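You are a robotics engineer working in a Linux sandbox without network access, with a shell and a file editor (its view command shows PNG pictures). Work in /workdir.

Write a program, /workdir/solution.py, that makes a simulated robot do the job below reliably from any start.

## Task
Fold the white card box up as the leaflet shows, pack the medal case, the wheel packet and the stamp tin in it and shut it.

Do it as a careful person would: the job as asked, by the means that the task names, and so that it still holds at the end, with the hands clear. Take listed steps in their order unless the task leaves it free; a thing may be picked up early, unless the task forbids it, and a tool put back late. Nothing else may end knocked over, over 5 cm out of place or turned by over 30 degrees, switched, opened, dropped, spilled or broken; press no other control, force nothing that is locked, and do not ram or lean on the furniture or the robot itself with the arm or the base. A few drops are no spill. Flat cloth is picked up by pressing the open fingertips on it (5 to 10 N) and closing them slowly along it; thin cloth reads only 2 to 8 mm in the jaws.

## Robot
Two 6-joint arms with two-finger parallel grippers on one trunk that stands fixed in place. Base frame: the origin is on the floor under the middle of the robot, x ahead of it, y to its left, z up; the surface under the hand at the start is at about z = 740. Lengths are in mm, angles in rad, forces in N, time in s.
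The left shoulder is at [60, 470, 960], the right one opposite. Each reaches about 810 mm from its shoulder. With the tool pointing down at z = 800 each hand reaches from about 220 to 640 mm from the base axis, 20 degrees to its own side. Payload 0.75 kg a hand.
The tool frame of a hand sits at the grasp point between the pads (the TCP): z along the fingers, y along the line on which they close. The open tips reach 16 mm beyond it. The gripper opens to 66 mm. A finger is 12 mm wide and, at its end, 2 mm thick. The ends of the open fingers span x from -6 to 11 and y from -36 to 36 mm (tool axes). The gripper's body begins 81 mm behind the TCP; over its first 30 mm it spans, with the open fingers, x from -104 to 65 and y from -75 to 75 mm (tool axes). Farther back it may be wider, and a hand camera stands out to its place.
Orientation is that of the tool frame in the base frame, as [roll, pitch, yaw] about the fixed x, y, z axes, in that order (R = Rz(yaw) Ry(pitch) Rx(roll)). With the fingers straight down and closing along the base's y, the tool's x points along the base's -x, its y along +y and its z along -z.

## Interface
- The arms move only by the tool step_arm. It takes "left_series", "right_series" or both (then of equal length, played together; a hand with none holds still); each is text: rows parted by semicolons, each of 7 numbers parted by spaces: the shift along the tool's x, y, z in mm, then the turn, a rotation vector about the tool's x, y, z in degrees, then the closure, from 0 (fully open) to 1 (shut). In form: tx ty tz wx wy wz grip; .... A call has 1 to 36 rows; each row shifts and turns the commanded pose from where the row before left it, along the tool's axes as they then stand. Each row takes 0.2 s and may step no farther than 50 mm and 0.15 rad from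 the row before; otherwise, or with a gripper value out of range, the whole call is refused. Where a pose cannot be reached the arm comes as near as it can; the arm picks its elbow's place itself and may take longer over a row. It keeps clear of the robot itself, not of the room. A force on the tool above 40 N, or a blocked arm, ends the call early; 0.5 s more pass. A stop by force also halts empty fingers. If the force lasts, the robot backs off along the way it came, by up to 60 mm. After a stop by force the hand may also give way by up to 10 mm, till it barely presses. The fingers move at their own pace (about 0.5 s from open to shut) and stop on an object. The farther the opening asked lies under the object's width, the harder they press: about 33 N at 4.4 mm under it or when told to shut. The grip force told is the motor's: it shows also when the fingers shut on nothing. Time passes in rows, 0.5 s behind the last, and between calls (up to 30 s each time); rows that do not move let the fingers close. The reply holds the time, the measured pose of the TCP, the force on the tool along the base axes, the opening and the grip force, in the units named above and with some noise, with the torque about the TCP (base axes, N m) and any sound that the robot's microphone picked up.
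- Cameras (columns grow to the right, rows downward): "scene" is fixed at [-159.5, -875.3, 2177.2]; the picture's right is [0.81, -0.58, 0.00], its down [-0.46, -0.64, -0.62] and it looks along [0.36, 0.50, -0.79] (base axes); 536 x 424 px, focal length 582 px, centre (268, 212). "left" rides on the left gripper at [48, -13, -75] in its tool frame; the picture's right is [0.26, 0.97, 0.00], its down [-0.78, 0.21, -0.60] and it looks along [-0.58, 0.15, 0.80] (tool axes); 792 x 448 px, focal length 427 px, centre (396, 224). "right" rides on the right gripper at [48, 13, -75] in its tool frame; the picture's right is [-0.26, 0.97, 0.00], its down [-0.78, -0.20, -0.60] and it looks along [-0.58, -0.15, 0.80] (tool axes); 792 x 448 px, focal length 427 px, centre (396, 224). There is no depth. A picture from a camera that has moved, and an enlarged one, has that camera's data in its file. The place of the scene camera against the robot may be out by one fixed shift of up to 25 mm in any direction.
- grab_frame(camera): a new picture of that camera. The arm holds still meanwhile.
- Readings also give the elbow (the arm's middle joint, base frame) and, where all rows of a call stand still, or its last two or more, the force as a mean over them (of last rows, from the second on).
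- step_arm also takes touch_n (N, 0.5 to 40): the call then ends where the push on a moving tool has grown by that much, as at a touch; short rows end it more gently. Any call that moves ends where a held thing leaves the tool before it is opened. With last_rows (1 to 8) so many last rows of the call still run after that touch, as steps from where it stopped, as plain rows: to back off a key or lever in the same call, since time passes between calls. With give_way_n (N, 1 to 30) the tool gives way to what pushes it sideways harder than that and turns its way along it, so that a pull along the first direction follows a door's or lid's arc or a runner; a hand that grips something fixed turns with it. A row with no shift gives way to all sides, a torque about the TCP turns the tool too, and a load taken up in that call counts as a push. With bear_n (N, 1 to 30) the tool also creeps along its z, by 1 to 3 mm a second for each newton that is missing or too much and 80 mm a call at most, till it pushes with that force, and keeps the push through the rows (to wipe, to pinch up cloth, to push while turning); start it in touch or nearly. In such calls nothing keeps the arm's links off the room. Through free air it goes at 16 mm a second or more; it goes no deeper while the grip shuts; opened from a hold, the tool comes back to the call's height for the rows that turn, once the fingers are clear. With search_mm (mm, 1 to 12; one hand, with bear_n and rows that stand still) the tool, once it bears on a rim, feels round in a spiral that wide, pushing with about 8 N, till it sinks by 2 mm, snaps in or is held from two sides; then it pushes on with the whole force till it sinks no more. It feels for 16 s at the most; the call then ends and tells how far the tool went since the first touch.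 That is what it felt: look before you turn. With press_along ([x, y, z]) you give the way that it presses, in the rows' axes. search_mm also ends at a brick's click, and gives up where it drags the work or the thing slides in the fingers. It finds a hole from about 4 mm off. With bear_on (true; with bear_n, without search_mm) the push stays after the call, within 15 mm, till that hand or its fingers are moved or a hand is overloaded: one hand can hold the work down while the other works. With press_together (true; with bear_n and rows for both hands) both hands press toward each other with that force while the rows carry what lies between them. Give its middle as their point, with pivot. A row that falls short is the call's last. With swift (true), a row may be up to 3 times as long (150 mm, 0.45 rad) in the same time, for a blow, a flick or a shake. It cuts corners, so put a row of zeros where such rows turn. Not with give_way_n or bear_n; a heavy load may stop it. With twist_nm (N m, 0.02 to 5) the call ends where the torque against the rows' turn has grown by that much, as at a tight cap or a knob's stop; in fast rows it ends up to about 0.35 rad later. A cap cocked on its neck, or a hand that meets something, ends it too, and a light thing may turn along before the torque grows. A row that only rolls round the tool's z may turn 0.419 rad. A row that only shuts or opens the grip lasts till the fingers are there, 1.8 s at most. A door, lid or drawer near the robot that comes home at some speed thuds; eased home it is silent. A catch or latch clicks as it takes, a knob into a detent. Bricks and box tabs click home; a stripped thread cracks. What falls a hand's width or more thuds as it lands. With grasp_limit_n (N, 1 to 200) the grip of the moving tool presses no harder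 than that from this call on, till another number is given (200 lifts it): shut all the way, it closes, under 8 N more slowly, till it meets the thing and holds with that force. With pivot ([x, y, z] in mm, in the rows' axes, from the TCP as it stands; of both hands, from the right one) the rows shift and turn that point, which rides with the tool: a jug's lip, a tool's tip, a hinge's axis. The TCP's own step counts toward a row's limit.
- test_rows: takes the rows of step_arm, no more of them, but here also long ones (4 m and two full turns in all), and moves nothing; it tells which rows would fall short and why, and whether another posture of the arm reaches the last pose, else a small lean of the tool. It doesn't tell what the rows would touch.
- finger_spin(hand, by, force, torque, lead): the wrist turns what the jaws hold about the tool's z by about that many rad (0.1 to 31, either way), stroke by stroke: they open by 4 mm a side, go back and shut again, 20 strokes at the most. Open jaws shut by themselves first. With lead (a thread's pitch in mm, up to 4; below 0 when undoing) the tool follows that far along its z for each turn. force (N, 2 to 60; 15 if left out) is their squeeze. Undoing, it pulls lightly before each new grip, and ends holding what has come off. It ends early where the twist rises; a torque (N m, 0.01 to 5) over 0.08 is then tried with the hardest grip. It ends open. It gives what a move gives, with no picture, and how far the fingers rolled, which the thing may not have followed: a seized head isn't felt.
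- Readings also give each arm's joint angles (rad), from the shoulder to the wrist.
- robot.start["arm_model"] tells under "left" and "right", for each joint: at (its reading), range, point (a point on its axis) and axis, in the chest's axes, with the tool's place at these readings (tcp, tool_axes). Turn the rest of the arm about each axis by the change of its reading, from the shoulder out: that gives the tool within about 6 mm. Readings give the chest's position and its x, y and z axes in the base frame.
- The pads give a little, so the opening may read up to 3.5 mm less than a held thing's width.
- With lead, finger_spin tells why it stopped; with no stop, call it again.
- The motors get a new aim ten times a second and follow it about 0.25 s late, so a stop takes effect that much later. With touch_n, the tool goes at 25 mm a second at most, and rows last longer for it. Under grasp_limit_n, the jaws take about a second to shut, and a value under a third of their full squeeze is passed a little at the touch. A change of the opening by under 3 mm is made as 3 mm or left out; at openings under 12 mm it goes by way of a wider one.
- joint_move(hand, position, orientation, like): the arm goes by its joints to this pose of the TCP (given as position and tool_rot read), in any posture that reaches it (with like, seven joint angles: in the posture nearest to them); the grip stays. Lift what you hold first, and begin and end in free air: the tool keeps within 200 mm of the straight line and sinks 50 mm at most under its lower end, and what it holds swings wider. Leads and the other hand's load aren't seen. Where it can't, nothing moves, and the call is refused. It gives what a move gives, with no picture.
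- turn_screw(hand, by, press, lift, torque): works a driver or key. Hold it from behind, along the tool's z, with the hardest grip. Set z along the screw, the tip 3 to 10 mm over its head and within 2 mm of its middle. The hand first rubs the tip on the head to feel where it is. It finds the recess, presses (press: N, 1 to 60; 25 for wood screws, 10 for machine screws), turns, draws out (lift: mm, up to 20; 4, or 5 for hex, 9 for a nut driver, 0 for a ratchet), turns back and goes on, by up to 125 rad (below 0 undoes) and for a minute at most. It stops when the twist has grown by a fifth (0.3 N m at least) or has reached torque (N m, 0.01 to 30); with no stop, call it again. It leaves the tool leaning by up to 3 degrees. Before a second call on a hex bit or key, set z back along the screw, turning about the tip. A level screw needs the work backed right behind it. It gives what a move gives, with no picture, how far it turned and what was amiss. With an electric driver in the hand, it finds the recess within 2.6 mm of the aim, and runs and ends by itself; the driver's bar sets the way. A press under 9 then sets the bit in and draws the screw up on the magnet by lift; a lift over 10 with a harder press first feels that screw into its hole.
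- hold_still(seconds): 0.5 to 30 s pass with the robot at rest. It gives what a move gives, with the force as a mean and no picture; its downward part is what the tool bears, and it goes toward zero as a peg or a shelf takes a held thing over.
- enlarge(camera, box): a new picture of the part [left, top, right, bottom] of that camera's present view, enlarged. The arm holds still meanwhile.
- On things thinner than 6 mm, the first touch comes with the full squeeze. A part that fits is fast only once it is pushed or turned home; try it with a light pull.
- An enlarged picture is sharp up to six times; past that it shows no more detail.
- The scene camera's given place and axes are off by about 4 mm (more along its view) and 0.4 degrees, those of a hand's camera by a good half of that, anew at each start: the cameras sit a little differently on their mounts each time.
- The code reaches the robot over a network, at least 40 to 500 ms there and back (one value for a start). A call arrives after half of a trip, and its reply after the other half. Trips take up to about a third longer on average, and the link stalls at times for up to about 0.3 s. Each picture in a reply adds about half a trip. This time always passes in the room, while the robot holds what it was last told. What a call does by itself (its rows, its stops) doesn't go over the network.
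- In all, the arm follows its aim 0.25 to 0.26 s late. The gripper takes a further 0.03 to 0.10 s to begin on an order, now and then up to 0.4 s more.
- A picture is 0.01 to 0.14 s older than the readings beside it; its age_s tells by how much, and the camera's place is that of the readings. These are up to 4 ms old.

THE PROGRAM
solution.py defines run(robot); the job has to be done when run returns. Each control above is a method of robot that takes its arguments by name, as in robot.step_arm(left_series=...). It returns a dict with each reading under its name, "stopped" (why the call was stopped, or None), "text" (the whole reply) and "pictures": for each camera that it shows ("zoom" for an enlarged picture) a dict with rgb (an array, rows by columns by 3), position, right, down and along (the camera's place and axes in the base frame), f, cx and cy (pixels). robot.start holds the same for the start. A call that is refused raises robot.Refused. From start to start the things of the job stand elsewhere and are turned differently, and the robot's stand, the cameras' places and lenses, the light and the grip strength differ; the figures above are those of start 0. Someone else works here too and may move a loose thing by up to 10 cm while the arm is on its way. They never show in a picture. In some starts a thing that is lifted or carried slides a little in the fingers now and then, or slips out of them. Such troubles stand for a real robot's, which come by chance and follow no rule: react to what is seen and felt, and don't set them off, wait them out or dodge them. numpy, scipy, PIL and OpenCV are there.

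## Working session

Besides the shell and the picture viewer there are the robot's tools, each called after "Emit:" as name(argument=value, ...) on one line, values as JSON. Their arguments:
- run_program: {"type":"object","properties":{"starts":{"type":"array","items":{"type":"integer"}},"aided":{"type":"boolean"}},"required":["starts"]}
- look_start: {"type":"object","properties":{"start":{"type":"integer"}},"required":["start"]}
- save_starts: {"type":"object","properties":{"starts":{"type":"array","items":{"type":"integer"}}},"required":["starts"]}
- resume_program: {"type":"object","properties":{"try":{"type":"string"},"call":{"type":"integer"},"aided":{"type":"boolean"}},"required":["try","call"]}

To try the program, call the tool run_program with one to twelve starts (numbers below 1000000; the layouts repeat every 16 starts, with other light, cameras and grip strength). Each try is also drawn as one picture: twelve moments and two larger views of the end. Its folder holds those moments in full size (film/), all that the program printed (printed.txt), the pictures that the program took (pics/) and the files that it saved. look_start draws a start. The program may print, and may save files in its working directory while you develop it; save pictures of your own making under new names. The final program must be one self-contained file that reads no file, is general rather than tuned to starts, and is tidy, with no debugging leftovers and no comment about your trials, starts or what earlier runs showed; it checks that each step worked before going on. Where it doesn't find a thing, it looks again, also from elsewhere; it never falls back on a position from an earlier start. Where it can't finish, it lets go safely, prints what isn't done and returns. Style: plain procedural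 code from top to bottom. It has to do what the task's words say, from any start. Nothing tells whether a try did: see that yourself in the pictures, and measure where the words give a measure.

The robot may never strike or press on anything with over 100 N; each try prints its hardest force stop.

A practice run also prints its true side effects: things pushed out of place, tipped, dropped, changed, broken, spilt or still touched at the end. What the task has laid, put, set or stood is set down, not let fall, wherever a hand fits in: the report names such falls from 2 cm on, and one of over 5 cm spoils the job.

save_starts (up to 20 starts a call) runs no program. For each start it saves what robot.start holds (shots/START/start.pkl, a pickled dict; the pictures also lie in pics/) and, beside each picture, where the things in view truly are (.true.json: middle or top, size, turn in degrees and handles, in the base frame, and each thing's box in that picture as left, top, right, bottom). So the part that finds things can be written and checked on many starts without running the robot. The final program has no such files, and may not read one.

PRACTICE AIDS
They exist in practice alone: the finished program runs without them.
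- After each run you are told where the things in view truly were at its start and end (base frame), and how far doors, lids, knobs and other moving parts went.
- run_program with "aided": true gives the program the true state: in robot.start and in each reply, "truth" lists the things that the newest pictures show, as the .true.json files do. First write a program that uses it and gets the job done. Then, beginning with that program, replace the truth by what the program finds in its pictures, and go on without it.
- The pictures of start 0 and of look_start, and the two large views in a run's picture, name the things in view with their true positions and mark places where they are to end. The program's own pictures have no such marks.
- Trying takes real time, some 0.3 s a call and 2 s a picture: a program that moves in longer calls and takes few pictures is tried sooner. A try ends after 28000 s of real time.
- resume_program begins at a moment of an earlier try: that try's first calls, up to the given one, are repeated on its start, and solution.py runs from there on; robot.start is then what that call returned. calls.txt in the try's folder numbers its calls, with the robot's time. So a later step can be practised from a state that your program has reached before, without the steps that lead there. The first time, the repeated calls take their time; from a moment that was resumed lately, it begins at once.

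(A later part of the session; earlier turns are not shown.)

Emit:
resume_program(try="049_start15", call=251, aided=true)

```text
start 15: the program ran to its end; ended at 804 s after 17 calls; force stops 0; side effects: sale box is still touched; sale box front is still touched; sale box inner is still touched; picture: runs/050_start15/film.png
truly, at the start (base frame, mm): white card box middle [417.0, 15.0, 741.0], turned 21.0 degrees; medal case middle [570.0, -329.0, 750.0], turned -107.0 degrees; white card box inside top [416.0, 17.0, 743.0], turned 21.0 degrees; wheel packet middle [283.0, 394.0, 750.0], turned -119.0 degrees; stamp tin middle [459.0, -278.0, 749.0], turned -36.0 degrees; white card box back wall middle [379.0, 114.0, 741.0], turned to -0.0 degrees (shut 90.0, open 0.0); white card box left back ear middle [276.0, 73.0, 741.0], turned to 0.0 degrees (shut 90.0, open 0.0); white card box left front ear middle [353.0, -125.0, 741.0], turned to -0.0 degrees (shut 90.0, open 0.0); white card box lid middle [342.0, 207.0, 741.0], turned to 0.0 degrees (shut 90.0, open 0.0); white card box left lid wing middle [248.0, 174.0, 741.0], turned to 0.0 degrees (shut 90.0, open 0.0); white card box left side middle [314.0, -25.0, 741.0], turned to 0.0 degrees (shut 90.0, open 0.0); white card box front wall middle [455.0, -83.0, 741.0], turned to -0.0 degrees (shut 90.0, open 0.0); white card box right back ear middle [482.0, 153.0, 741.0], turned to 0.0 degrees (shut 90.0, open 0.0); white card box wall top middle [465.0, -109.0, 741.0], turned to -0.0 degrees (shut 90.0, open 0.0); white card box inner wall middle [475.0, -134.0, 741.0], turned to 0.0 degrees (shut 90.0, open 0.0); white card box right lid wing middle [435.0, 247.0, 741.0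], turned to 0.0 degrees (shut 90.0, open 0.0)
truly, at the end (base frame, mm): white card box middle [416.0, -5.0, 741.0], turned 18.0 degrees; medal case middle [570.0, -329.0, 750.0], turned -107.0 degrees; white card box inside top [416.0, -4.0, 743.0], turned 18.0 degrees; wheel packet middle [283.0, 394.0, 750.0], turned -119.0 degrees; stamp tin middle [459.0, -278.0, 749.0], turned -36.0 degrees; white card box front wall middle [441.0, -83.0, 766.0], turned to 89.4 degrees (shut 90.0, open 0.0); white card box inner wall middle [439.0, -76.0, 767.0], turned to 96.8 degrees (shut 90.0, open 0.0); white card box wall top middle [440.0, -80.0, 790.0], turned to 82.5 degrees (shut 90.0, open 0.0); white card box back wall middle [384.0, 96.0, 742.0], turned to 0.0 degrees (shut 90.0, open 0.0); white card box right back ear middle [471.0, 123.0, 766.0], turned to -11.0 degrees (shut 90.0, open 0.0); white card box left back ear middle [297.0, 67.0, 765.0], turned to -9.5 degrees (shut 90.0, open 0.0); white card box right side middle [498.0, 21.0, 766.0], turned to 90.5 degrees (shut 90.0, open 0.0); white card box left side middle [333.0, -32.0, 766.0], turned to 89.0 degrees (shut 90.0, open 0.0); white card box lid middle [353.0, 191.0, 742.0], turned to -0.0 degrees (shut 90.0, open 0.0); white card box right lid wing middle [448.0, 225.0, 742.0], turned to 0.0 degrees (shut 90.0, open 0.0); white card box left lid wing middle [256.0, 163.0, 742.0], turned to 0.0 degrees (shut 90.0, open 0.0)
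truly, parts that move: white card box back wall turns from 90 (shut) to 0 (open) degrees: -0 at the start, -0 to 0.5 on the way, 0 at the end; white card box left back ear turns from 90 (shut) to 0 (open) degrees: 0 at the start, -9.6 to 0 on the way, -9.5 at the end; white card box left front ear turns from 90 (shut) to 0 (open) degrees: -0 at the start, -0 to 108.5 on the way, 89.6 at the end; white card box lid turns from 90 (shut) to 0 (open) degrees: 0 at the start, -0.1 to 0 on the way, -0 at the end; white card box left lid wing turns from 90 (shut) to 0 (open) degrees: 0 at the start, 0 to 0 on the way, 0 at the end; white card box left side turns from 90 (shut) to 0 (open) degrees: 0 at the start, 0 to 91.7 on the way, 89 at the end; white card box front wall turns from 90 (shut) to 0 (open) degrees: -0 at the start, -0 to 91.2 on the way, 89.4 at the end; white card box right back ear turns from 90 (shut) to 0 (open) degrees: 0 at the start, -11 to 0 on the way, -11 at the end
start 90/98/58 91/91/90/90 [  8.5 -75.1  22.5] 19.0/28N [-7 -7  9] 0
open 90/98/51 91/91/90/90 [  4.9 -72.9  21.5] 25.6/3N [0 0 2] 0
back 90/98/58 91/91/90/90 [  2.9 -75.3  17.4] 28.8/2N [-12  -9   6] 0
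shut 91/70/102 91/90/92/92 [  4.1 -79.7  18.1] 17.2/23N [ 4  3 12] 0
-8 90/72/108 91/90/90/90 [  4.5 -81.2  17.8] 9.6/20N [13  8  1] 0
-2 90/72/108 91/90/90/90 [  4.4 -80.5  17.4] 8.4/29N [12  6  0] 0
4 90/72/108 91/90/90/90 [  4.4 -80.4  17.3] 8.6/30N [11  5  1] 0
10 90/71/108 91/90/90/90 [  4.6 -79.5  16.9] 10.6/30N [13  5  2] 0
  !t=793 heard: click, click
open 89/83/96 90/89/90/90 [  3.9 -75.5  19.6] 27.6/0N [-12  -7   3] 0
back 89/83/96 90/89/90/90 [  2.  -80.2  13.1] 30.6/0N [-12 -10   3] 0
shut 90/84/97 90/89/90/90 [  3.  -82.7  13.5] 12.8/30N [-10  -7   4] 0
-8 90/84/97 90/89/90/90 [  3.  -81.1  13.1] 9.4/30N [14  8 -1] 0
-2 90/84/97 90/89/90/90 [  3.3 -81.   12.9] 8.4/30N [15  8 -3] 0
4 90/84/97 90/89/90/90 [  3.1 -80.7  12.9] 8.6/30N [13  7 -2] 0
10 89/82/97 90/89/90/90 [  3.1 -79.5  12.7] 10.6/30N [14  6 -4] 0
saved e 803.5
```

```bash
cd /workdir/dev
cat >> x_lib.py <<'E'
def lift(name,shifts,spots,N=13,tilt=6,Hf=17,op=30,top=140,F=5):
    t0=time.time(); cost,P,shift,T,grip=plan_raise(name,[(0,s) for s in shifts],spots,state['folds'],tilt)
    H=other_hand(P); print(name,'cost %.1f'%cost,P,shift,np.round(T[:,2],2),grip[0],np.round(grip[1][:,2],2),round(time.time()-t0,1))
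    _,n,along,L=crease(name); par=PANELS[name][0]
    hold=lambda z=3,f=0,fx=0: hold_pose(grip,z,fx*n-f*UP)
    def flat(out,h,f=0,dn=0): return pad_at(outside(name,0,L+out,shift)[0]+h*UP,T,-n,op,-f*n-dn*UP)
    def arc(a,f,t):
        p,r,i=outside(name,a,L,shift); return pad_at(p,T,-n,op,-f*r+t*i)
    def arc2(a,f):
        p,r,i=outside(name,a,L,shift)
        p=p-9*UP if a<=90 else outside(name,a,L-9,shift)[0]
        if a<45: i=unit(i-r*(45-a)/30)
        return pad_at(p,T,-n,op,f*i)
    go(H,hold(100)); go(P,flat(10,90))
    both(6,**{H:[hold(14)],P:[flat(10,12)]}); trim(H,P)
    both(3,**{H:[hold(),hold(3,Hf)],P:[flat(10,0),flat(10,0,0,9)]}); o='  dn %s'%err(P)
    both(3,**{H:[hold(3,Hf,N*.5)],P:[flat(0,0,N,7)]}); o+=' in %s'%err(P)
    move(P,flat(0,0,N,4),flat(0,0,N,0),*[arc(a,N,min(a*.3,6)) for a in(8,16,24,32,40,48)],step=3); o+=' '+ff(name,par)
    both(3,**{H:[hold(3,Hf)],P:[arc(48,0,0),flat(6,34),flat(6,4)]})
    print(o,'rest',ff(name),true_box()); o='  '
    move(P,flat(6,2),flat(0,2),step=3); e=NO_PUSH
    for a in np.linspace(25,top,7):
        e=follow(P,[arc2(a,F*min(1,a/120))],8,.5,e); o+=' %d:%s %s'%(a,ff(name),err(P))
    move(P,*[arc2(a,0) for a in np.linspace(top,70,6)],step=4)
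    print(o,'rest',ff(name),true_box())
    both(6,**{H:[hold(),hold(100)],P:[flat(-15,40),flat(-15,100)]})
    cheat()
E
cat x_lib.py > x1.py; cat >> x1.py <<'E'
def run(robot):
    load(robot); P,H='right','left'
    def mid(y,z,t,op,fz=0): return at(vec(0,y,z)-3.5*tool(t)[:,0],tool(t),op,fz*UP)
    move(H,hold(),hold(110)); move(P,mid(-78,17,0,0))
    goal=vec(405,-85,0.0); start=state['box']; g=mid(-78,17,0,0)
    move(P,*[carried(g,start+(goal-start)*s) for s in np.linspace(.1,1,10)],step=5); state['box']=goal; print(err(P))
    move(P,mid(-78,17,0,30)); move(P,mid(-78,110,0,30)); cheat(); save('a')
    spots=[vec(x,y,0) for x in(-35,0,35) for y in(0,-35)]
    over('back ear+',[160],[(97,123)],spots,1)
    over('back ear-',[160],[(-97,123)],spots,1); save('b')
    lift('wing+',(-200,-220,-240),[vec(x,y,0) for x in(-45,-15) for y in(180,200,220,240)],top=175); save('c')
E
./mk.sh x1.py 050 e; python3 dry.py v
```

```text
dry ok 152.5
[ 5.4  4.7 12.8]
  box [405. -85.] 0 back ear+=-11 back ear-=-10 front=89 front ear+=90 front ear-=90 inner=97 side+=90 side-=89 top=82
saved a 18.5
back ear+ cost 20.6 left (97, 123) [ 0.24 -0.42 -0.87] [-35. -35.   0.] [ 0.    0.42 -0.91] 1.4
   46:?/? 103:?/? 160:?/? rest ?/? (array([405., -85.]), np.float64(0.0))
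  box [405. -85.] 0 back ear+=-11 back ear-=-10 front=89 front ear+=90 front ear-=90 inner=97 side+=90 side-=89 top=82
back ear- cost 13.0 left (-97, 123) [-0.34 -0.59 -0.73] [  0. -35.   0.] [ 0.    0.17 -0.98] 0.7
   47:?/? 103:?/? 160:?/? rest ?/? (array([405., -85.]), np.float64(0.0))
  box [405. -85.] 0 back ear+=-11 back ear-=-10 front=89 front ear+=90 front ear-=90 inner=97 side+=90 side-=89 top=82
saved b 101.70000000000003
wing+ cost 12.6 left -200 [-0.08 -0.59 -0.8 ] [-45. 180.   0.] [ 0.    0.42 -0.91] 0.5
  dn [ -6.8   5.3 -15.4] in [-43.9 -19.2 -11.2] ?/? rest ? (array([405., -85.]), np.float64(0.0))
   25:? [-2.1 -2.1  9.6] 50:? [-2.6 -2.5  5.5] 75:? [-6.3 -3.6  2.7] 100:? [-8.8 -3.5  0.6] 125:? [-8.1 -1.6 -1.1] 150:? [-3.2  1.9 -1.9] 175:? [ -1.3   6.5 -10.8] rest ? (array([405., -85.]), np.float64(0.0))
  box [405. -85.] 0 back ear+=-11 back ear-=-10 front=89 front ear+=90 front ear-=90 inner=97 side+=90 side-=89 top=82
saved c 152.5
resume 050_start15 ['267', '803.5', 's', 'step_arm'] 803.5
```

Emit:
resume_program(try="050_start15", call=267, aided=true)

```text
start 15: the program ran to its end; ended at 979 s after 48 calls; force stops 0; side effects: none; picture: runs/051_start15/film.png
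truly, at the start (base frame, mm): white card box middle [417.0, 15.0, 741.0], turned 21.0 degrees; medal case middle [570.0, -329.0, 750.0], turned -107.0 degrees; white card box inside top [416.0, 17.0, 743.0], turned 21.0 degrees; wheel packet middle [283.0, 394.0, 750.0], turned -119.0 degrees; stamp tin middle [459.0, -278.0, 749.0], turned -36.0 degrees; white card box back wall middle [379.0, 114.0, 741.0], turned to -0.0 degrees (shut 90.0, open 0.0); white card box left back ear middle [276.0, 73.0, 741.0], turned to 0.0 degrees (shut 90.0, open 0.0); white card box left front ear middle [353.0, -125.0, 741.0], turned to -0.0 degrees (shut 90.0, open 0.0); white card box lid middle [342.0, 207.0, 741.0], turned to 0.0 degrees (shut 90.0, open 0.0); white card box left lid wing middle [248.0, 174.0, 741.0], turned to 0.0 degrees (shut 90.0, open 0.0); white card box left side middle [314.0, -25.0, 741.0], turned to 0.0 degrees (shut 90.0, open 0.0); white card box front wall middle [455.0, -83.0, 741.0], turned to -0.0 degrees (shut 90.0, open 0.0); white card box right back ear middle [482.0, 153.0, 741.0], turned to 0.0 degrees (shut 90.0, open 0.0); white card box wall top middle [465.0, -109.0, 741.0], turned to -0.0 degrees (shut 90.0, open 0.0); white card box inner wall middle [475.0, -134.0, 741.0], turned to 0.0 degrees (shut 90.0, open 0.0); white card box right lid wing middle [435.0, 247.0, 741.0], turned to 0.0 degrees (shut 90.0, open 0.0)
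truly, at the end (base frame, mm): white card box middle [408.0, -80.0, 742.0], turned 1.0 degrees; medal case middle [570.0, -329.0, 750.0], turned -107.0 degrees; white card box inside top [408.0, -79.0, 743.0], turned 1.0 degrees; wheel packet middle [283.0, 394.0, 750.0], turned -119.0 degrees; stamp tin middle [459.0, -278.0, 749.0], turned -36.0 degrees; white card box lid flap middle [401.0, 222.0, 742.0], turned to 0.0 degrees (shut 90.0, open 0.0); white card box wall top middle [410.0, -159.0, 790.0], turned to 89.0 degrees (shut 90.0, open 0.0); white card box front wall middle [410.0, -162.0, 766.0], turned to 89.4 degrees (shut 90.0, open 0.0); white card box inner wall middle [410.0, -155.0, 766.0], turned to 90.2 degrees (shut 90.0, open 0.0); white card box left lid wing middle [303.0, 127.0, 742.0], turned to 0.1 degrees (shut 90.0, open 0.0); white card box lid middle [404.0, 126.0, 741.0], turned to 0.0 degrees (shut 90.0, open 0.0); white card box left side middle [322.0, -82.0, 766.0], turned to 89.1 degrees (shut 90.0, open 0.0)
truly, parts that move: white card box back wall turns from 90 (shut) to 0 (open) degrees: -0 at the start, -1.8 to 0.1 on the way, -0 at the end; white card box left back ear turns from 90 (shut) to 0 (open) degrees: 0 at the start, -9.5 to 161.5 on the way, 84.7 at the end; white card box left front ear turns from 90 (shut) to 0 (open) degrees: -0 at the start, -0 to -0 on the way, -0 at the end; white card box lid turns from 90 (shut) to 0 (open) degrees: 0 at the start, -0.8 to 0.2 on the way, 0 at the end; white card box left lid wing turns from 90 (shut) to 0 (open) degrees: 0 at the start, 0 to 0.1 on the way, 0.1 at the end; white card box left side turns from 90 (shut) to 0 (open) degrees: 0 at the start, 0 to 90.9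 on the way, 89.1 at the end; white card box front wall turns from 90 (shut) to 0 (open) degrees: -0 at the start, -0 to 90.6 on the way, 89.4 at the end; white card box right back ear turns from 90 (shut) to 0 (open) degrees: 0 at the start, -11 to 166.7 on the way, 87 at the end
[-0.8 -0.4 -1.3]
  box [410. -85.] 1 back ear+=-11 back ear-=-10 front=89 front ear+=90 front ear-=90 inner=92 side+=90 side-=89 top=88
saved a 823.7
back ear+ cost 21.3 left (97, 123) [ 0.24 -0.42 -0.87] [-35. -35.   0.] [ 0.    0.42 -0.91] 1.0
   46:40/90 103:104/90 160:167/90 rest 87/90 (array([408., -80.]), 1.0)
  box [410. -85.] 1 back ear+=87 back ear-=-10 front=89 front ear+=90 front ear-=90 inner=91 side+=90 side-=89 top=88
back ear- cost 15.4 left (-97, 123) [-0.34 -0.59 -0.73] [  0. -35.   0.] [ 0.    0.42 -0.91] 1.3
   47:46/89 103:103/89 160:162/89 rest 85/89 (array([408., -80.]), 1.0)
  box [410. -85.] 1 back ear+=87 back ear-=85 front=89 front ear+=90 front ear-=90 inner=90 side+=90 side-=89 top=89
saved b 916.7
wing+ cost 13.5 left -220 [-0.07 -0.71 -0.7 ] [-45. 200.   0.] [ 0.56  0.32 -0.77] 1.1
  dn [ 3.9 -2.1  0.8] in [-2.8  1.   1.2] 6/0 rest 6 (array([408., -80.]), 1.0)
   25:9 [ 1.6 -0.1 -1.6] 50:8 [-3.2 -2.8  1.5] 75:8 [-6.6 -4.7 -1.2] 100:8 [-6.  -2.9 -2.3] 125:8 [-4.6 -0.5 -4.7] 150:8 [ 2.3  2.  -1.2] 175:8 [5.4 4.1 1.5] rest 8 (array([408., -80.]), 1.0)
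  box [410. -85.] 1 back ear+=87 back ear-=85 front=89 front ear+=90 front ear-=90 inner=90 side+=90 side-=89 top=89 wing+=8
saved c 978.3
```

```bash
cd /workdir/dev; cat >> x_lib.py <<'E'
def lift_test(name,shifts,spots,trials,Hf=18,op=30):
    cost,P,shift,T,grip=plan_raise(name,[(0,s) for s in shifts],spots,state['folds'],6)
    H=other_hand(P); print(name,'cost %.1f'%cost,P,shift,np.round(T[:,2],2),grip[0],np.round(grip[1][:,2],2))
    _,n,along,L=crease(name); par=PANELS[name][0]
    hold=lambda z=3,f=0,fx=0: hold_pose(grip,z,fx*n-f*UP)
    def flat(out,h,f=0,dn=0): return pad_at(outside(name,0,L+out,shift)[0]+h*UP,T,-n,op,-f*n-dn*UP)
    def arc(a,f,t):
        p,r,i=outside(name,a,L,shift); return pad_at(p,T,-n,op,-f*r+t*i)
    go(H,hold(100)); go(P,flat(10,90))
    both(6,**{H:[hold(14)],P:[flat(10,12)]}); trim(H,P)
    for N in trials:
        both(3,**{H:[hold(),hold(3,Hf)],P:[flat(10,0),flat(10,0,0,9)]}); o='N %d dn %s'%(N,err(P))
        both(3,**{H:[hold(3,Hf,N*.55)],P:[flat(0,0,N,7)]}); o+=' in %s'%err(P)
        move(P,flat(0,0,N,4),flat(0,0,N,0),step=3); print(o,' un %s'%err(P),boxF(P))
        for a in(4,8,12,16,24,32,40):
            move(P,arc(a,N,min(a*.3,6)),step=3); print('  ',a,ff(name,par),np.round(tipb(P)-(rot_z(-state['box'][2])@(arc(0,0,0)[0]+TIP*arc(0,0,0)[1][:,2]-box_frame(state['box'])[1])),1),boxF(P))
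        both(3,**{H:[hold(3,Hf)],P:[arc(40,0,0),flat(10,34),flat(10,12)]}); print('rest',ff(name),true_box())
        if truth()[1].get(name,0)>4: break
E
cat x_lib.py > x1.py; cat >> x1.py <<'E'
def run(robot):
    load(robot)
    lift_test('wing+',(-200,-220,-240),[vec(x,y,0) for x in(-45,-15) for y in(180,200,220,240)],[13,19]); save('c')
E
./mk.sh x1.py 051 b; python3 dry.py
```

```text
dry ok 45.0resume 051_start15 ['295', '916.7', 's', 'step_arm'] 916.7
```

Emit:
resume_program(try="051_start15", call=295, aided=true)

```text
start 15: the program ran to its end; ended at 951 s after 14 calls; force stops 0; side effects: sale box lid is still touched; picture: runs/052_start15/film.png
truly, at the start (base frame, mm): white card box middle [417.0, 15.0, 741.0], turned 21.0 degrees; medal case middle [570.0, -329.0, 750.0], turned -107.0 degrees; white card box inside top [416.0, 17.0, 743.0], turned 21.0 degrees; wheel packet middle [283.0, 394.0, 750.0], turned -119.0 degrees; stamp tin middle [459.0, -278.0, 749.0], turned -36.0 degrees; white card box back wall middle [379.0, 114.0, 741.0], turned to -0.0 degrees (shut 90.0, open 0.0); white card box left back ear middle [276.0, 73.0, 741.0], turned to 0.0 degrees (shut 90.0, open 0.0); white card box left front ear middle [353.0, -125.0, 741.0], turned to -0.0 degrees (shut 90.0, open 0.0); white card box lid middle [342.0, 207.0, 741.0], turned to 0.0 degrees (shut 90.0, open 0.0); white card box left lid wing middle [248.0, 174.0, 741.0], turned to 0.0 degrees (shut 90.0, open 0.0); white card box left side middle [314.0, -25.0, 741.0], turned to 0.0 degrees (shut 90.0, open 0.0); white card box front wall middle [455.0, -83.0, 741.0], turned to -0.0 degrees (shut 90.0, open 0.0); white card box right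 back ear middle [482.0, 153.0, 741.0], turned to 0.0 degrees (shut 90.0, open 0.0); white card box wall top middle [465.0, -109.0, 741.0], turned to -0.0 degrees (shut 90.0, open 0.0); white card box inner wall middle [475.0, -134.0, 741.0], turned to 0.0 degrees (shut 90.0, open 0.0); white card box right lid wing middle [435.0, 247.0, 741.0], turned to 0.0 degrees (shut 90.0, open 0.0)
truly, at the end (base frame, mm): white card box middle [408.0, -80.0, 742.0], turned 1.0 degrees; medal case middle [570.0, -329.0, 750.0], turned -107.0 degrees; white card box inside top [408.0, -79.0, 743.0], turned 1.0 degrees; wheel packet middle [283.0, 394.0, 750.0], turned -119.0 degrees; stamp tin middle [459.0, -278.0, 749.0], turned -36.0 degrees; white card box right lid wing middle [504.0, 131.0, 743.0], turned to 6.1 degrees (shut 90.0, open 0.0); white card box lid middle [404.0, 126.0, 741.0], turned to 0.0 degrees (shut 90.0, open 0.0); white card box left lid wing middle [303.0, 127.0, 742.0], turned to 0.1 degrees (shut 90.0, open 0.0); white card box back wall middle [406.0, 25.0, 741.0], turned to -0.0 degrees (shut 90.0, open 0.0); white card box left back ear middle [346.0, -1.0, 766.0], turned to 84.8 degrees (shut 90.0, open 0.0); white card box lid flap middle [402.0, 222.0, 741.0], turned to 0.0 degrees (shut 90.0, open 0.0); white card box right back ear middle [466.0, 0.0, 765.0], turned to 87.0 degrees (shut 90.0, open 0.0); white card box left side middle [321.0, -82.0, 766.0], turned to 89.1 degrees (shut 90.0, open 0.0); white card box right side middle [494.0, -79.0, 766.0], turned to 90.5 degrees (shut 90.0, open 0.0); leaflet middle [720.0, -14.0, 873.0], turned -76.0 degrees; white card box inner wall middle [409.0, -155.0, 766.0], turned to 90.2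 degrees (shut 90.0, open 0.0)
truly, parts that move: white card box back wall turns from 90 (shut) to 0 (open) degrees: -0 at the start, -1.8 to -0 on the way, -0 at the end; white card box left back ear turns from 90 (shut) to 0 (open) degrees: 0 at the start, -9.5 to 161.5 on the way, 84.8 at the end; white card box left front ear turns from 90 (shut) to 0 (open) degrees: -0 at the start, -0 to -0 on the way, -0 at the end; white card box lid turns from 90 (shut) to 0 (open) degrees: 0 at the start, -0.8 to 0.2 on the way, 0 at the end; white card box left lid wing turns from 90 (shut) to 0 (open) degrees: 0 at the start, 0 to 0.1 on the way, 0.1 at the end; white card box left side turns from 90 (shut) to 0 (open) degrees: 0 at the start, 0 to 89.1 on the way, 89.1 at the end; white card box front wall turns from 90 (shut) to 0 (open) degrees: -0 at the start, -0 to 89.5 on the way, 89.4 at the end; white card box right back ear turns from 90 (shut) to 0 (open) degrees: 0 at the start, -11 to 166.7 on the way, 87 at the end
wing+ cost 13.5 left -220 [-0.07 -0.71 -0.7 ] [-45. 200.   0.] [ 0.56  0.32 -0.77]
N 13 dn [ 5.6 -0.1  0.9] in [-2.4  2.1  1. ]  un [-2.7  2.1  1. ] [15 -2 -5]
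   4 3/0 [-2.9  2.   3.6] [24 -4 -7]
   8 8/0 [-3.3  2.2  7. ] [18 -2 -7]
   12 10/0 [-3.4  2.3  8.7] [20 -3 -8]
   16 14/0 [-3.8  2.4 11.1] [25 -4 -9]
   24 23/0 [-5.6  2.4 17.3] [24 -3 -7]
   32 6/0 [-45.1 -23.5  12.8] [ 6 -3 -7]
   40 6/0 [-47.8 -21.2  11.5] [13 -6 -7]
rest 6 (array([408., -80.]), 1.0)
saved c 951.1
```

```bash
cd /workdir/dev; cat >> x_lib.py <<'E'
def lift(name,shifts,spots,N=14,tilt=6,Hf=17,op=30,top=140,F=5):
    t0=time.time(); cost,P,shift,T,grip=plan_raise(name,[(0,s) for s in shifts],spots,state['folds'],tilt)
    H=other_hand(P); print(name,'cost %.1f'%cost,P,shift,np.round(T[:,2],2),grip[0],np.round(grip[1][:,2],2),round(time.time()-t0,1))
    _,n,along,L=crease(name); par=PANELS[name][0]
    hold=lambda z=3,f=0,fx=0: hold_pose(grip,z,fx*n-f*UP)
    def flat(out,h,f=0,dn=0): return pad_at(outside(name,0,L+out,shift)[0]+h*UP,T,-n,op,-f*n-dn*UP)
    def arc(a,f,t,drop=0):
        p,r,i=outside(name,a,L,shift)
        p=p-drop*UP if a<=90 else outside(name,a,L-drop,shift)[0]
        return pad_at(p,T,-n,op,-f*r+t*i)
    go(H,hold(100)); go(P,flat(10,90))
    both(6,**{H:[hold(14)],P:[flat(10,12)]}); trim(H,P)
    both(3,**{H:[hold(),hold(3,Hf)],P:[flat(10,0),flat(10,0,0,9)]}); o='  dn %s'%err(P)
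    both(3,**{H:[hold(3,Hf,N*.5)],P:[flat(0,0,N,7)]}); o+=' in %s'%err(P)
    move(P,flat(0,0,N,4),flat(0,0,N,0),*[arc(a,N,min(a*.3,5)) for a in(9,18,28)],step=4); o+=' %s %s'%(ff(name,par),err(P))
    both(4,**{H:[hold(3,Hf)],P:[arc(28,0,0),flat(8,20),flat(8,0),flat(8,0,0,6)]}); o+=' rest '+ff(name)
    both(3,**{H:[hold(3,Hf,5)],P:[flat(0,0,10,4)]}); o+=' in %s %s'%(err(P),ff(name))
    move(P,flat(0,0,10,0),arc(18,10,3,5),arc(30,8,3,6),arc(42,4,3,8),step=4); o+=' %s %s'%(ff(name),err(P))
    print(o,true_box()); o='  '; e=NO_PUSH
    for a in np.linspace(60,top,6):
        e=follow(P,[arc(a,0,F*min(1,a/120),9)],8,.5,e); o+=' %d:%s %s'%(a,ff(name),err(P))
    both(4,**{H:[hold(3,Hf)],P:[arc(a,0,0,9) for a in np.linspace(top,70,6)]})
    print(o,'rest',ff(name),true_box())
    both(6,**{H:[hold(),hold(100)],P:[flat(-15,40),flat(-15,100)]})
    cheat()
E
cat x_lib.py > x1.py; cat >> x1.py <<'E'
def run(robot):
    load(robot)
    lift('wing+',(-200,-220,-240),[vec(x,y,0) for x in(-45,-15) for y in(180,200,220,240)],top=175); save('a')
    lift('wing-',(200,220,240),[vec(x,y,0) for x in(35,15,-5) for y in(180,200,220,240)],top=175); save('b')
    lift('flap',(-40,-20,0,20,40),[vec(x,y,0) for x in(-30,0,30) for y in(205,220)],top=175); save('c'); snap(170,(0,130,0))
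E
./mk.sh x1.py 051 b; python3 dry.py v | grep cost
```

```text
wing+ cost 13.5 left -220 [-0.07 -0.71 -0.7 ] [-45. 200.   0.] [ 0.56  0.32 -0.77] 0.7
wing- cost 6.8 right 200 [ 0.08  0.59 -0.8 ] [ 35. 200.   0.] [-0.32 -0.56 -0.77] 0.9
flap cost 21.9 left 40 [ 0.   -0.1  -0.99] [-30. 205.   0.] [ 0.56  0.32 -0.77] 0.6resume 051_start15 ['295', '916.7', 's', 'step_arm'] 916.7
```

Emit:
resume_program(try="051_start15", call=295, aided=true)

```text
start 15: the program ran to its end; ended at 1090 s after 58 calls; force stops 0; side effects: none; picture: runs/053_start15/film.png
truly, at the start (base frame, mm): white card box middle [417.0, 15.0, 741.0], turned 21.0 degrees; medal case middle [570.0, -329.0, 750.0], turned -107.0 degrees; white card box inside top [416.0, 17.0, 743.0], turned 21.0 degrees; wheel packet middle [283.0, 394.0, 750.0], turned -119.0 degrees; stamp tin middle [459.0, -278.0, 749.0], turned -36.0 degrees; white card box back wall middle [379.0, 114.0, 741.0], turned to -0.0 degrees (shut 90.0, open 0.0); white card box left back ear middle [276.0, 73.0, 741.0], turned to 0.0 degrees (shut 90.0, open 0.0); white card box left front ear middle [353.0, -125.0, 741.0], turned to -0.0 degrees (shut 90.0, open 0.0); white card box lid middle [342.0, 207.0, 741.0], turned to 0.0 degrees (shut 90.0, open 0.0); white card box left lid wing middle [248.0, 174.0, 741.0], turned to 0.0 degrees (shut 90.0, open 0.0); white card box left side middle [314.0, -25.0, 741.0], turned to 0.0 degrees (shut 90.0, open 0.0); white card box front wall middle [455.0, -83.0, 741.0], turned to -0.0 degrees (shut 90.0, open 0.0); white card box right back ear middle [482.0, 153.0, 741.0], turned to 0.0 degrees (shut 90.0, open 0.0); white card box wall top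 middle [465.0, -109.0, 741.0], turned to -0.0 degrees (shut 90.0, open 0.0); white card box inner wall middle [475.0, -134.0, 741.0], turned to 0.0 degrees (shut 90.0, open 0.0); white card box right lid wing middle [435.0, 247.0, 741.0], turned to 0.0 degrees (shut 90.0, open 0.0)
truly, at the end (base frame, mm): white card box middle [413.0, -81.0, 742.0], turned 1.0 degrees; medal case middle [570.0, -329.0, 750.0], turned -107.0 degrees; white card box inside top [413.0, -79.0, 743.0], turned 1.0 degrees; wheel packet middle [283.0, 394.0, 750.0], turned -119.0 degrees; stamp tin middle [459.0, -278.0, 749.0], turned -36.0 degrees; white card box lid flap middle [406.0, 201.0, 761.0], turned to 92.0 degrees (shut 90.0, open 0.0); white card box wall top middle [415.0, -159.0, 790.0], turned to 89.0 degrees (shut 90.0, open 0.0); white card box front wall middle [415.0, -163.0, 766.0], turned to 89.4 degrees (shut 90.0, open 0.0); white card box inner wall middle [415.0, -156.0, 766.0], turned to 90.2 degrees (shut 90.0, open 0.0); white card box left lid wing middle [308.0, 126.0, 742.0], turned to 0.1 degrees (shut 90.0, open 0.0); white card box lid middle [408.0, 125.0, 741.0], turned to 0.0 degrees (shut 90.0, open 0.0); white card box left side middle [326.0, -83.0, 766.0], turned to 89.1 degrees (shut 90.0, open 0.0); white card box right lid wing middle [489.0, 130.0, 760.0], turned to 93.3 degrees (shut 90.0, open 0.0)
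truly, parts that move: white card box back wall turns from 90 (shut) to 0 (open) degrees: -0 at the start, -0 to -0 on the way, -0 at the end; white card box left back ear turns from 90 (shut) to 0 (open) degrees: 0 at the start, 0 to 84.8 on the way, 84.7 at the end; white card box left front ear turns from 90 (shut) to 0 (open) degrees: -0 at the start, -0 to -0 on the way, -0 at the end; white card box lid turns from 90 (shut) to 0 (open) degrees: 0 at the start, 0 to 0 on the way, 0 at the end; white card box left lid wing turns from 90 (shut) to 0 (open) degrees: 0 at the start, 0 to 9.5 on the way, 0.1 at the end; white card box left side turns from 90 (shut) to 0 (open) degrees: 0 at the start, 0 to 89.1 on the way, 89.1 at the end; white card box front wall turns from 90 (shut) to 0 (open) degrees: -0 at the start, -0 to 89.4 on the way, 89.4 at the end; white card box right back ear turns from 90 (shut) to 0 (open) degrees: 0 at the start, 0 to 87 on the way, 87 at the end
wing+ cost 13.5 left -220 [-0.07 -0.71 -0.7 ] [-45. 200.   0.] [ 0.56  0.32 -0.77] 0.9
  dn [ 3.  -1.5  0.7] in [-2.6  1.3  1.3] 6/0 [-17.9  -6.   -1.6] rest 2 in [-2.8  0.7  1.2] 3 32 [1.  0.8 0.5] (array([409., -79.]), 2.0)
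   60:48 [4.  0.8 2.1] 83:74 [3.3 0.9 5.8] 106:102 [-0.3  2.6  0.2] 129:127 [ 0.2  1.7 -0.3] 152:152 [-0.4  0.8 -0.6] 175:172 [ 0.2 -0.8  1.3] rest 93 (array([409., -79.]), 2.0)
  box [410. -84.] 1 back ear+=87 back ear-=85 front=89 front ear+=90 front ear-=90 inner=90 side+=90 side-=89 top=89 wing+=93
saved a 976.2
wing- cost 11.2 right 200 [ 0.08  0.59 -0.8 ] [ 15. 240.   0.] [-0.37 -0.21 -0.91] 1.9
  dn [-0.1  0.1 -0.9] in [ 3.1 -1.8 -1.1] 6/-0 [  1.4  -3.3 -15.3] rest 0 in [ 5.5 -2.9 -1. ] 0 10 [ -4.   -2.6 -13.9] (array([416., -79.]), 3.0)
   60:0 [13.2 -3.7 -1.9] 83:0 [10.3 -3.   3.8] 106:0 [ 9.9 -4.8 -0.6] 129:0 [ 1.4 -4.  -5.4] 152:0 [-7.1 -1.4 -7.9] 175:0 [-10.9   2.   -3.7] rest 0 (array([416., -79.]), 3.0)
  box [417. -84.] 2 back ear+=87 back ear-=85 front=89 front ear+=90 front ear-=90 inner=90 side+=90 side-=89 top=89 wing+=93
saved b 1031.4
flap cost 21.4 left 40 [ 0.   -0.1  -0.99] [-30. 205.   0.] [ 0.56  0.32 -0.77] 0.5
  dn [-3.1  2.6  0.5] in [-1.9 -1.5  0.5] 25/0 [ 0.7 -3.1 -1.5] rest 1 in [ 1.8 -3.6  0.7] 2 24 [ 1.9  2.7 -4.3] (array([414., -80.]), 2.0)
   60:34 [ 1.9  8.8 -5.2] 83:80 [ 4.2 -1.5  3. ] 106:106 [ 1.1 -4.1  3.1] 129:129 [-1.6 -3.8  0.9] 152:155 [-2.4 -3.9 -1.3] 175:172 [-2.6 -1.5  1.5] rest 92 (array([413., -81.]), 1.0)
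  box [414. -86.] 1 back ear+=87 back ear-=85 flap=92 front=89 front ear+=90 front ear-=90 inner=90 side+=90 side-=89 top=89 wing+=93
saved c 1089.0
```

```bash
cd /workdir/dev; cat x_lib.py > x1.py; cat >> x1.py <<'E'
def run(robot):
    load(robot)
    for h in HANDS:
        s=SIDE[h]
        for d,t in((330,0),(430,0),(530,0),(560,40),(640,40),(700,45)):
            u=level(-s*62); T=axes(lean(t,u),np.cross(UP,u)*(1 if (np.cross(UP,u))[1]>0 else -1)); p=shoulder(h)*[1,1,0]+d*u+UP*860
            def lag():
                q=read_joints(h); return np.degrees(q-inverse(h,*state['command'][h],like=q,strict=False))
            go(h,(p+30*UP,T,66,NO_PUSH)); move(h,(p,T,66,NO_PUSH),step=4); a=lag(); ea=err(h)[2]
            move(h,(p+25*UP,T,66,NO_PUSH),step=4); b=lag(); q=joints_now(h)
            print(h,d,t,np.degrees(q[[1,2,4]]).round(),'down',a[[1,2,4]],'up',b[[1,2,4]],ea,err(h)[2])
        play({h:swing_path(h,park_joints(h))})
E
./mk.sh x1.py 053 c; python3 dry.py; ls ../runs/053_start15/film
```

```text
dry ok 79.49999999999999
00_912s.png
01_963s.png
02_963s.png
03_976s.png
04_1031s.png
05_1031s.png
06_1032s.png
07_1032s.png
08_1089s.png
09_1089s.png
10_1089s.png
11_1090s.pngresume 053_start15 ['351', '1089.0', 's', 'step_arm'] 1089.0
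```

Emit:
resume_program(try="053_start15", call=351, aided=true)

```text
start 15: the program ran to its end; ended at 1179 s after 38 calls; force stops 0; side effects: none; picture: runs/054_start15/film.png
truly, at the start (base frame, mm): white card box middle [417.0, 15.0, 741.0], turned 21.0 degrees; medal case middle [570.0, -329.0, 750.0], turned -107.0 degrees; white card box inside top [416.0, 17.0, 743.0], turned 21.0 degrees; wheel packet middle [283.0, 394.0, 750.0], turned -119.0 degrees; stamp tin middle [459.0, -278.0, 749.0], turned -36.0 degrees; white card box back wall middle [379.0, 114.0, 741.0], turned to -0.0 degrees (shut 90.0, open 0.0); white card box left back ear middle [276.0, 73.0, 741.0], turned to 0.0 degrees (shut 90.0, open 0.0); white card box left front ear middle [353.0, -125.0, 741.0], turned to -0.0 degrees (shut 90.0, open 0.0); white card box lid middle [342.0, 207.0, 741.0], turned to 0.0 degrees (shut 90.0, open 0.0); white card box left lid wing middle [248.0, 174.0, 741.0], turned to 0.0 degrees (shut 90.0, open 0.0); white card box left side middle [314.0, -25.0, 741.0], turned to 0.0 degrees (shut 90.0, open 0.0); white card box front wall middle [455.0, -83.0, 741.0], turned to -0.0 degrees (shut 90.0, open 0.0); white card box right back ear middle [482.0, 153.0, 741.0], turned to 0.0 degrees (shut 90.0, open 0.0); white card box wall top middle [465.0, -109.0, 741.0], turned to -0.0 degrees (shut 90.0, open 0.0); white card box inner wall middle [475.0, -134.0, 741.0], turned to 0.0 degrees (shut 90.0, open 0.0); white card box right lid wing middle [435.0, 247.0, 741.0], turned to 0.0 degrees (shut 90.0, open 0.0)
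truly, at the end (base frame, mm): white card box middle [413.0, -81.0, 742.0], turned 1.0 degrees; medal case middle [570.0, -329.0, 750.0], turned -107.0 degrees; white card box inside top [413.0, -79.0, 743.0], turned 1.0 degrees; wheel packet middle [283.0, 394.0, 750.0], turned -119.0 degrees; stamp tin middle [459.0, -278.0, 749.0], turned -36.0 degrees; white card box lid flap middle [406.0, 201.0, 761.0], turned to 92.0 degrees (shut 90.0, open 0.0); white card box wall top middle [415.0, -159.0, 790.0], turned to 89.0 degrees (shut 90.0, open 0.0); white card box front wall middle [415.0, -163.0, 766.0], turned to 89.4 degrees (shut 90.0, open 0.0); white card box inner wall middle [415.0, -156.0, 766.0], turned to 90.2 degrees (shut 90.0, open 0.0); white card box left lid wing middle [308.0, 126.0, 742.0], turned to 0.1 degrees (shut 90.0, open 0.0); white card box lid middle [408.0, 125.0, 741.0], turned to 0.0 degrees (shut 90.0, open 0.0); white card box left side middle [326.0, -83.0, 766.0], turned to 89.1 degrees (shut 90.0, open 0.0); white card box right lid wing middle [489.0, 130.0, 760.0], turned to 93.3 degrees (shut 90.0, open 0.0)
truly, parts that move: white card box back wall turns from 90 (shut) to 0 (open) degrees: -0 at the start, -0 to -0 on the way, -0 at the end; white card box left back ear turns from 90 (shut) to 0 (open) degrees: 0 at the start, 0 to 84.8 on the way, 84.7 at the end; white card box left front ear turns from 90 (shut) to 0 (open) degrees: -0 at the start, -0 to -0 on the way, -0 at the end; white card box lid turns from 90 (shut) to 0 (open) degrees: 0 at the start, 0 to 0 on the way, 0 at the end; white card box left lid wing turns from 90 (shut) to 0 (open) degrees: 0 at the start, 0 to 9.5 on the way, 0.1 at the end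; white card box left side turns from 90 (shut) to 0 (open) degrees: 0 at the start, 0 to 89.1 on the way, 89.1 at the end; white card box front wall turns from 90 (shut) to 0 (open) degrees: -0 at the start, -0 to 89.4 on the way, 89.4 at the end; white card box right back ear turns from 90 (shut) to 0 (open) degrees: 0 at the start, 0 to 87 on the way, 87 at the end
left 330 0 [  4. 120.  55.] down [ 0.41  0.05 -0.63] up [ 1.57  0.74 -0.99] -0.4 0.9
left 430 0 [20. 96. 63.] down [ 0.18  0.17 -0.59] up [ 1.73  0.79 -0.7 ] 1.0 0.1
left 530 0 [40. 63. 77.] down [ 0.06  0.32 -0.35] up [ 2.34  0.41 -0.16] 1.9 -3.3
left 560 40 [25. 99. 17.] down [ 0.3   0.04 -0.16] up [2.13 0.33 0.  ] 0.4 -2.5
left 640 40 [39. 74. 28.] down [ 0.28 -0.29  0.46] up [2.48 0.22 0.06] 1.7 -5.9
left 700 45 [51. 55. 30.] down [ 0.59 -0.58  0.43] up [ 2.8   0.23 -0.16] 0.3 -10.0
right 330 0 [  4. 120.  56.] down [-0.25 -0.14  0.53] up [0.99 0.63 0.  ] 2.0 2.8
right 430 0 [21. 95. 64.] down [-0.45  0.36 -0.  ] up [ 1.31  0.59 -0.11] 1.5 0.9
right 530 0 [40. 63. 77.] down [ 0.06 -0.03  0.35] up [ 1.69  1.04 -0.52] -1.0 -5.1
right 560 40 [26. 98. 17.] down [ 0.07 -0.32  0.67] up [1.79 0.35 0.27] -0.2 -3.0
right 640 40 [40. 74. 27.] down [-0.02 -0.07  0.43] up [ 1.7   1.16 -0.23] -0.5 -7.2
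right 700 45 [51. 55. 30.] down [ 0.15 -0.03  0.51] up [ 2.16  0.82 -0.07] -3.2 -11.3
```

```bash
cd /workdir/dev; python3 - <<'E'
s=open('d_motion.py').read()
s=s.replace("""LAG_FALLING = np.radians([0.08, 1.75, 0.80, 0.13, 0.18, 0.15])
""","""LAG_FALLING = np.radians([0.08, 0.70, 0.75, 0.13, 0.18, 0.15])
LAG_PER_LOAD = np.radians([0, 0.21, 0, 0, 0, 0])      # more after moving down, for each N m at the shoulder
""")
s=s.replace("""                lag = np.clip(lag - 4 * (q - aim), LAG_RISING, LAG_FALLING) if np.any(q != aim) else lag
""","""                if np.any(q != aim):
                    lag = np.clip(lag - 4 * (q - aim), LAG_RISING, LAG_FALLING + LAG_PER_LOAD * weight_loads(q)[0])
""")
open('d_motion.py','w').write(s)
s=open('c_vision.py').read()
a=s.index("def joint_error"); b=s.index("def view_camera")
s=s[:a]+'''def weight_loads(q):
    """About the torques (N m) that the arm's weight puts on the shoulder, the elbow and the wrist."""
    wrist = 0.6 * np.sin(q[1] + q[2] + q[4] * np.cos(q[3]))
    elbow = 3.3 * np.sin(q[1] + q[2]) + wrist
    return 5.5 * np.sin(q[1] + 0.2) + elbow, elbow, wrist


def joint_error(q, errors):
    """What to add to the joint readings: a fixed offset each, and a sag that grows with the load."""
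    top, elbow, wrist = weight_loads(q)
    return errors[6:12] + vec(0, errors[12] * (top - 7), errors[13] * (elbow - 3), 0, errors[14] * wrist, 0)


'''+s[b:]
open('c_vision.py','w').write(s)
s=open('x_lib.py').read()
s+='''
def rise(hand,pose,limit=9,tries=4):
    """go to pose and add lift until the tips are as high as asked"""
    p,R,op,push=pose; extra=0; K=stiffness(hand,state['aim'][hand])
    for k in range(tries):
        lack=miss(hand)[2]
        if lack<2.5: break
        extra+=min(lack*.7,6); move(hand,(p+extra*UP,R,op,push),step=3) if False else None
        state['trim'][hand]=state['trim'][hand]-(inverse(hand,p+min(lack*.7,6)*UP,R,like=state['aim'][hand],strict=False)-inverse(hand,p,R,like=state['aim'][hand],strict=False))
        move(hand,pose)
    return k
'''
s=s.replace("""for a in(9,18,28)],step=4); o+=' %s %s'%(ff(name,par),err(P))
""","""for a in(9,18,28)],step=4); o+=' %s %s'%(ff(name,par),err(P))
    keep=state['trim'][P]; k=rise(P,arc(28,N,5)); o+=' rise%d %s %s'%(k,ff(name),err(P)); state['trim'][P]=keep
""")
s=s.replace("""arc(42,4,3,8),step=4); o+=' %s %s'%(ff(name),err(P))
""","""step=4); o+=' %s %s'%(ff(name),err(P))
    k=rise(P,arc(30,8,3,6)); move(P,arc(42,5,3,8),step=4); o+=' rise%d %s %s'%(k,ff(name),err(P)); state['trim'][P]=keep
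""")
open('x_lib.py','w').write(s)
E
cat x_lib.py > x1.py; cat >> x1.py <<'E'
def run(robot):
    load(robot)
    lift('wing-',(200,220,240),[vec(x,y,0) for x in(35,15,-5) for y in(180,200,220,240)],top=178); save('b')
    snap(170,(0,130,0))
E
./mk.sh x1.py 053 c; python3 dry.py v | grep cost
```

```text
wing- cost 11.7 right 200 [ 0.08  0.59 -0.8 ] [ 15. 220.   0.] [-0.   -0.64 -0.77] 2.0resume 053_start15 ['351', '1089.0', 's', 'step_arm'] 1089.0
```

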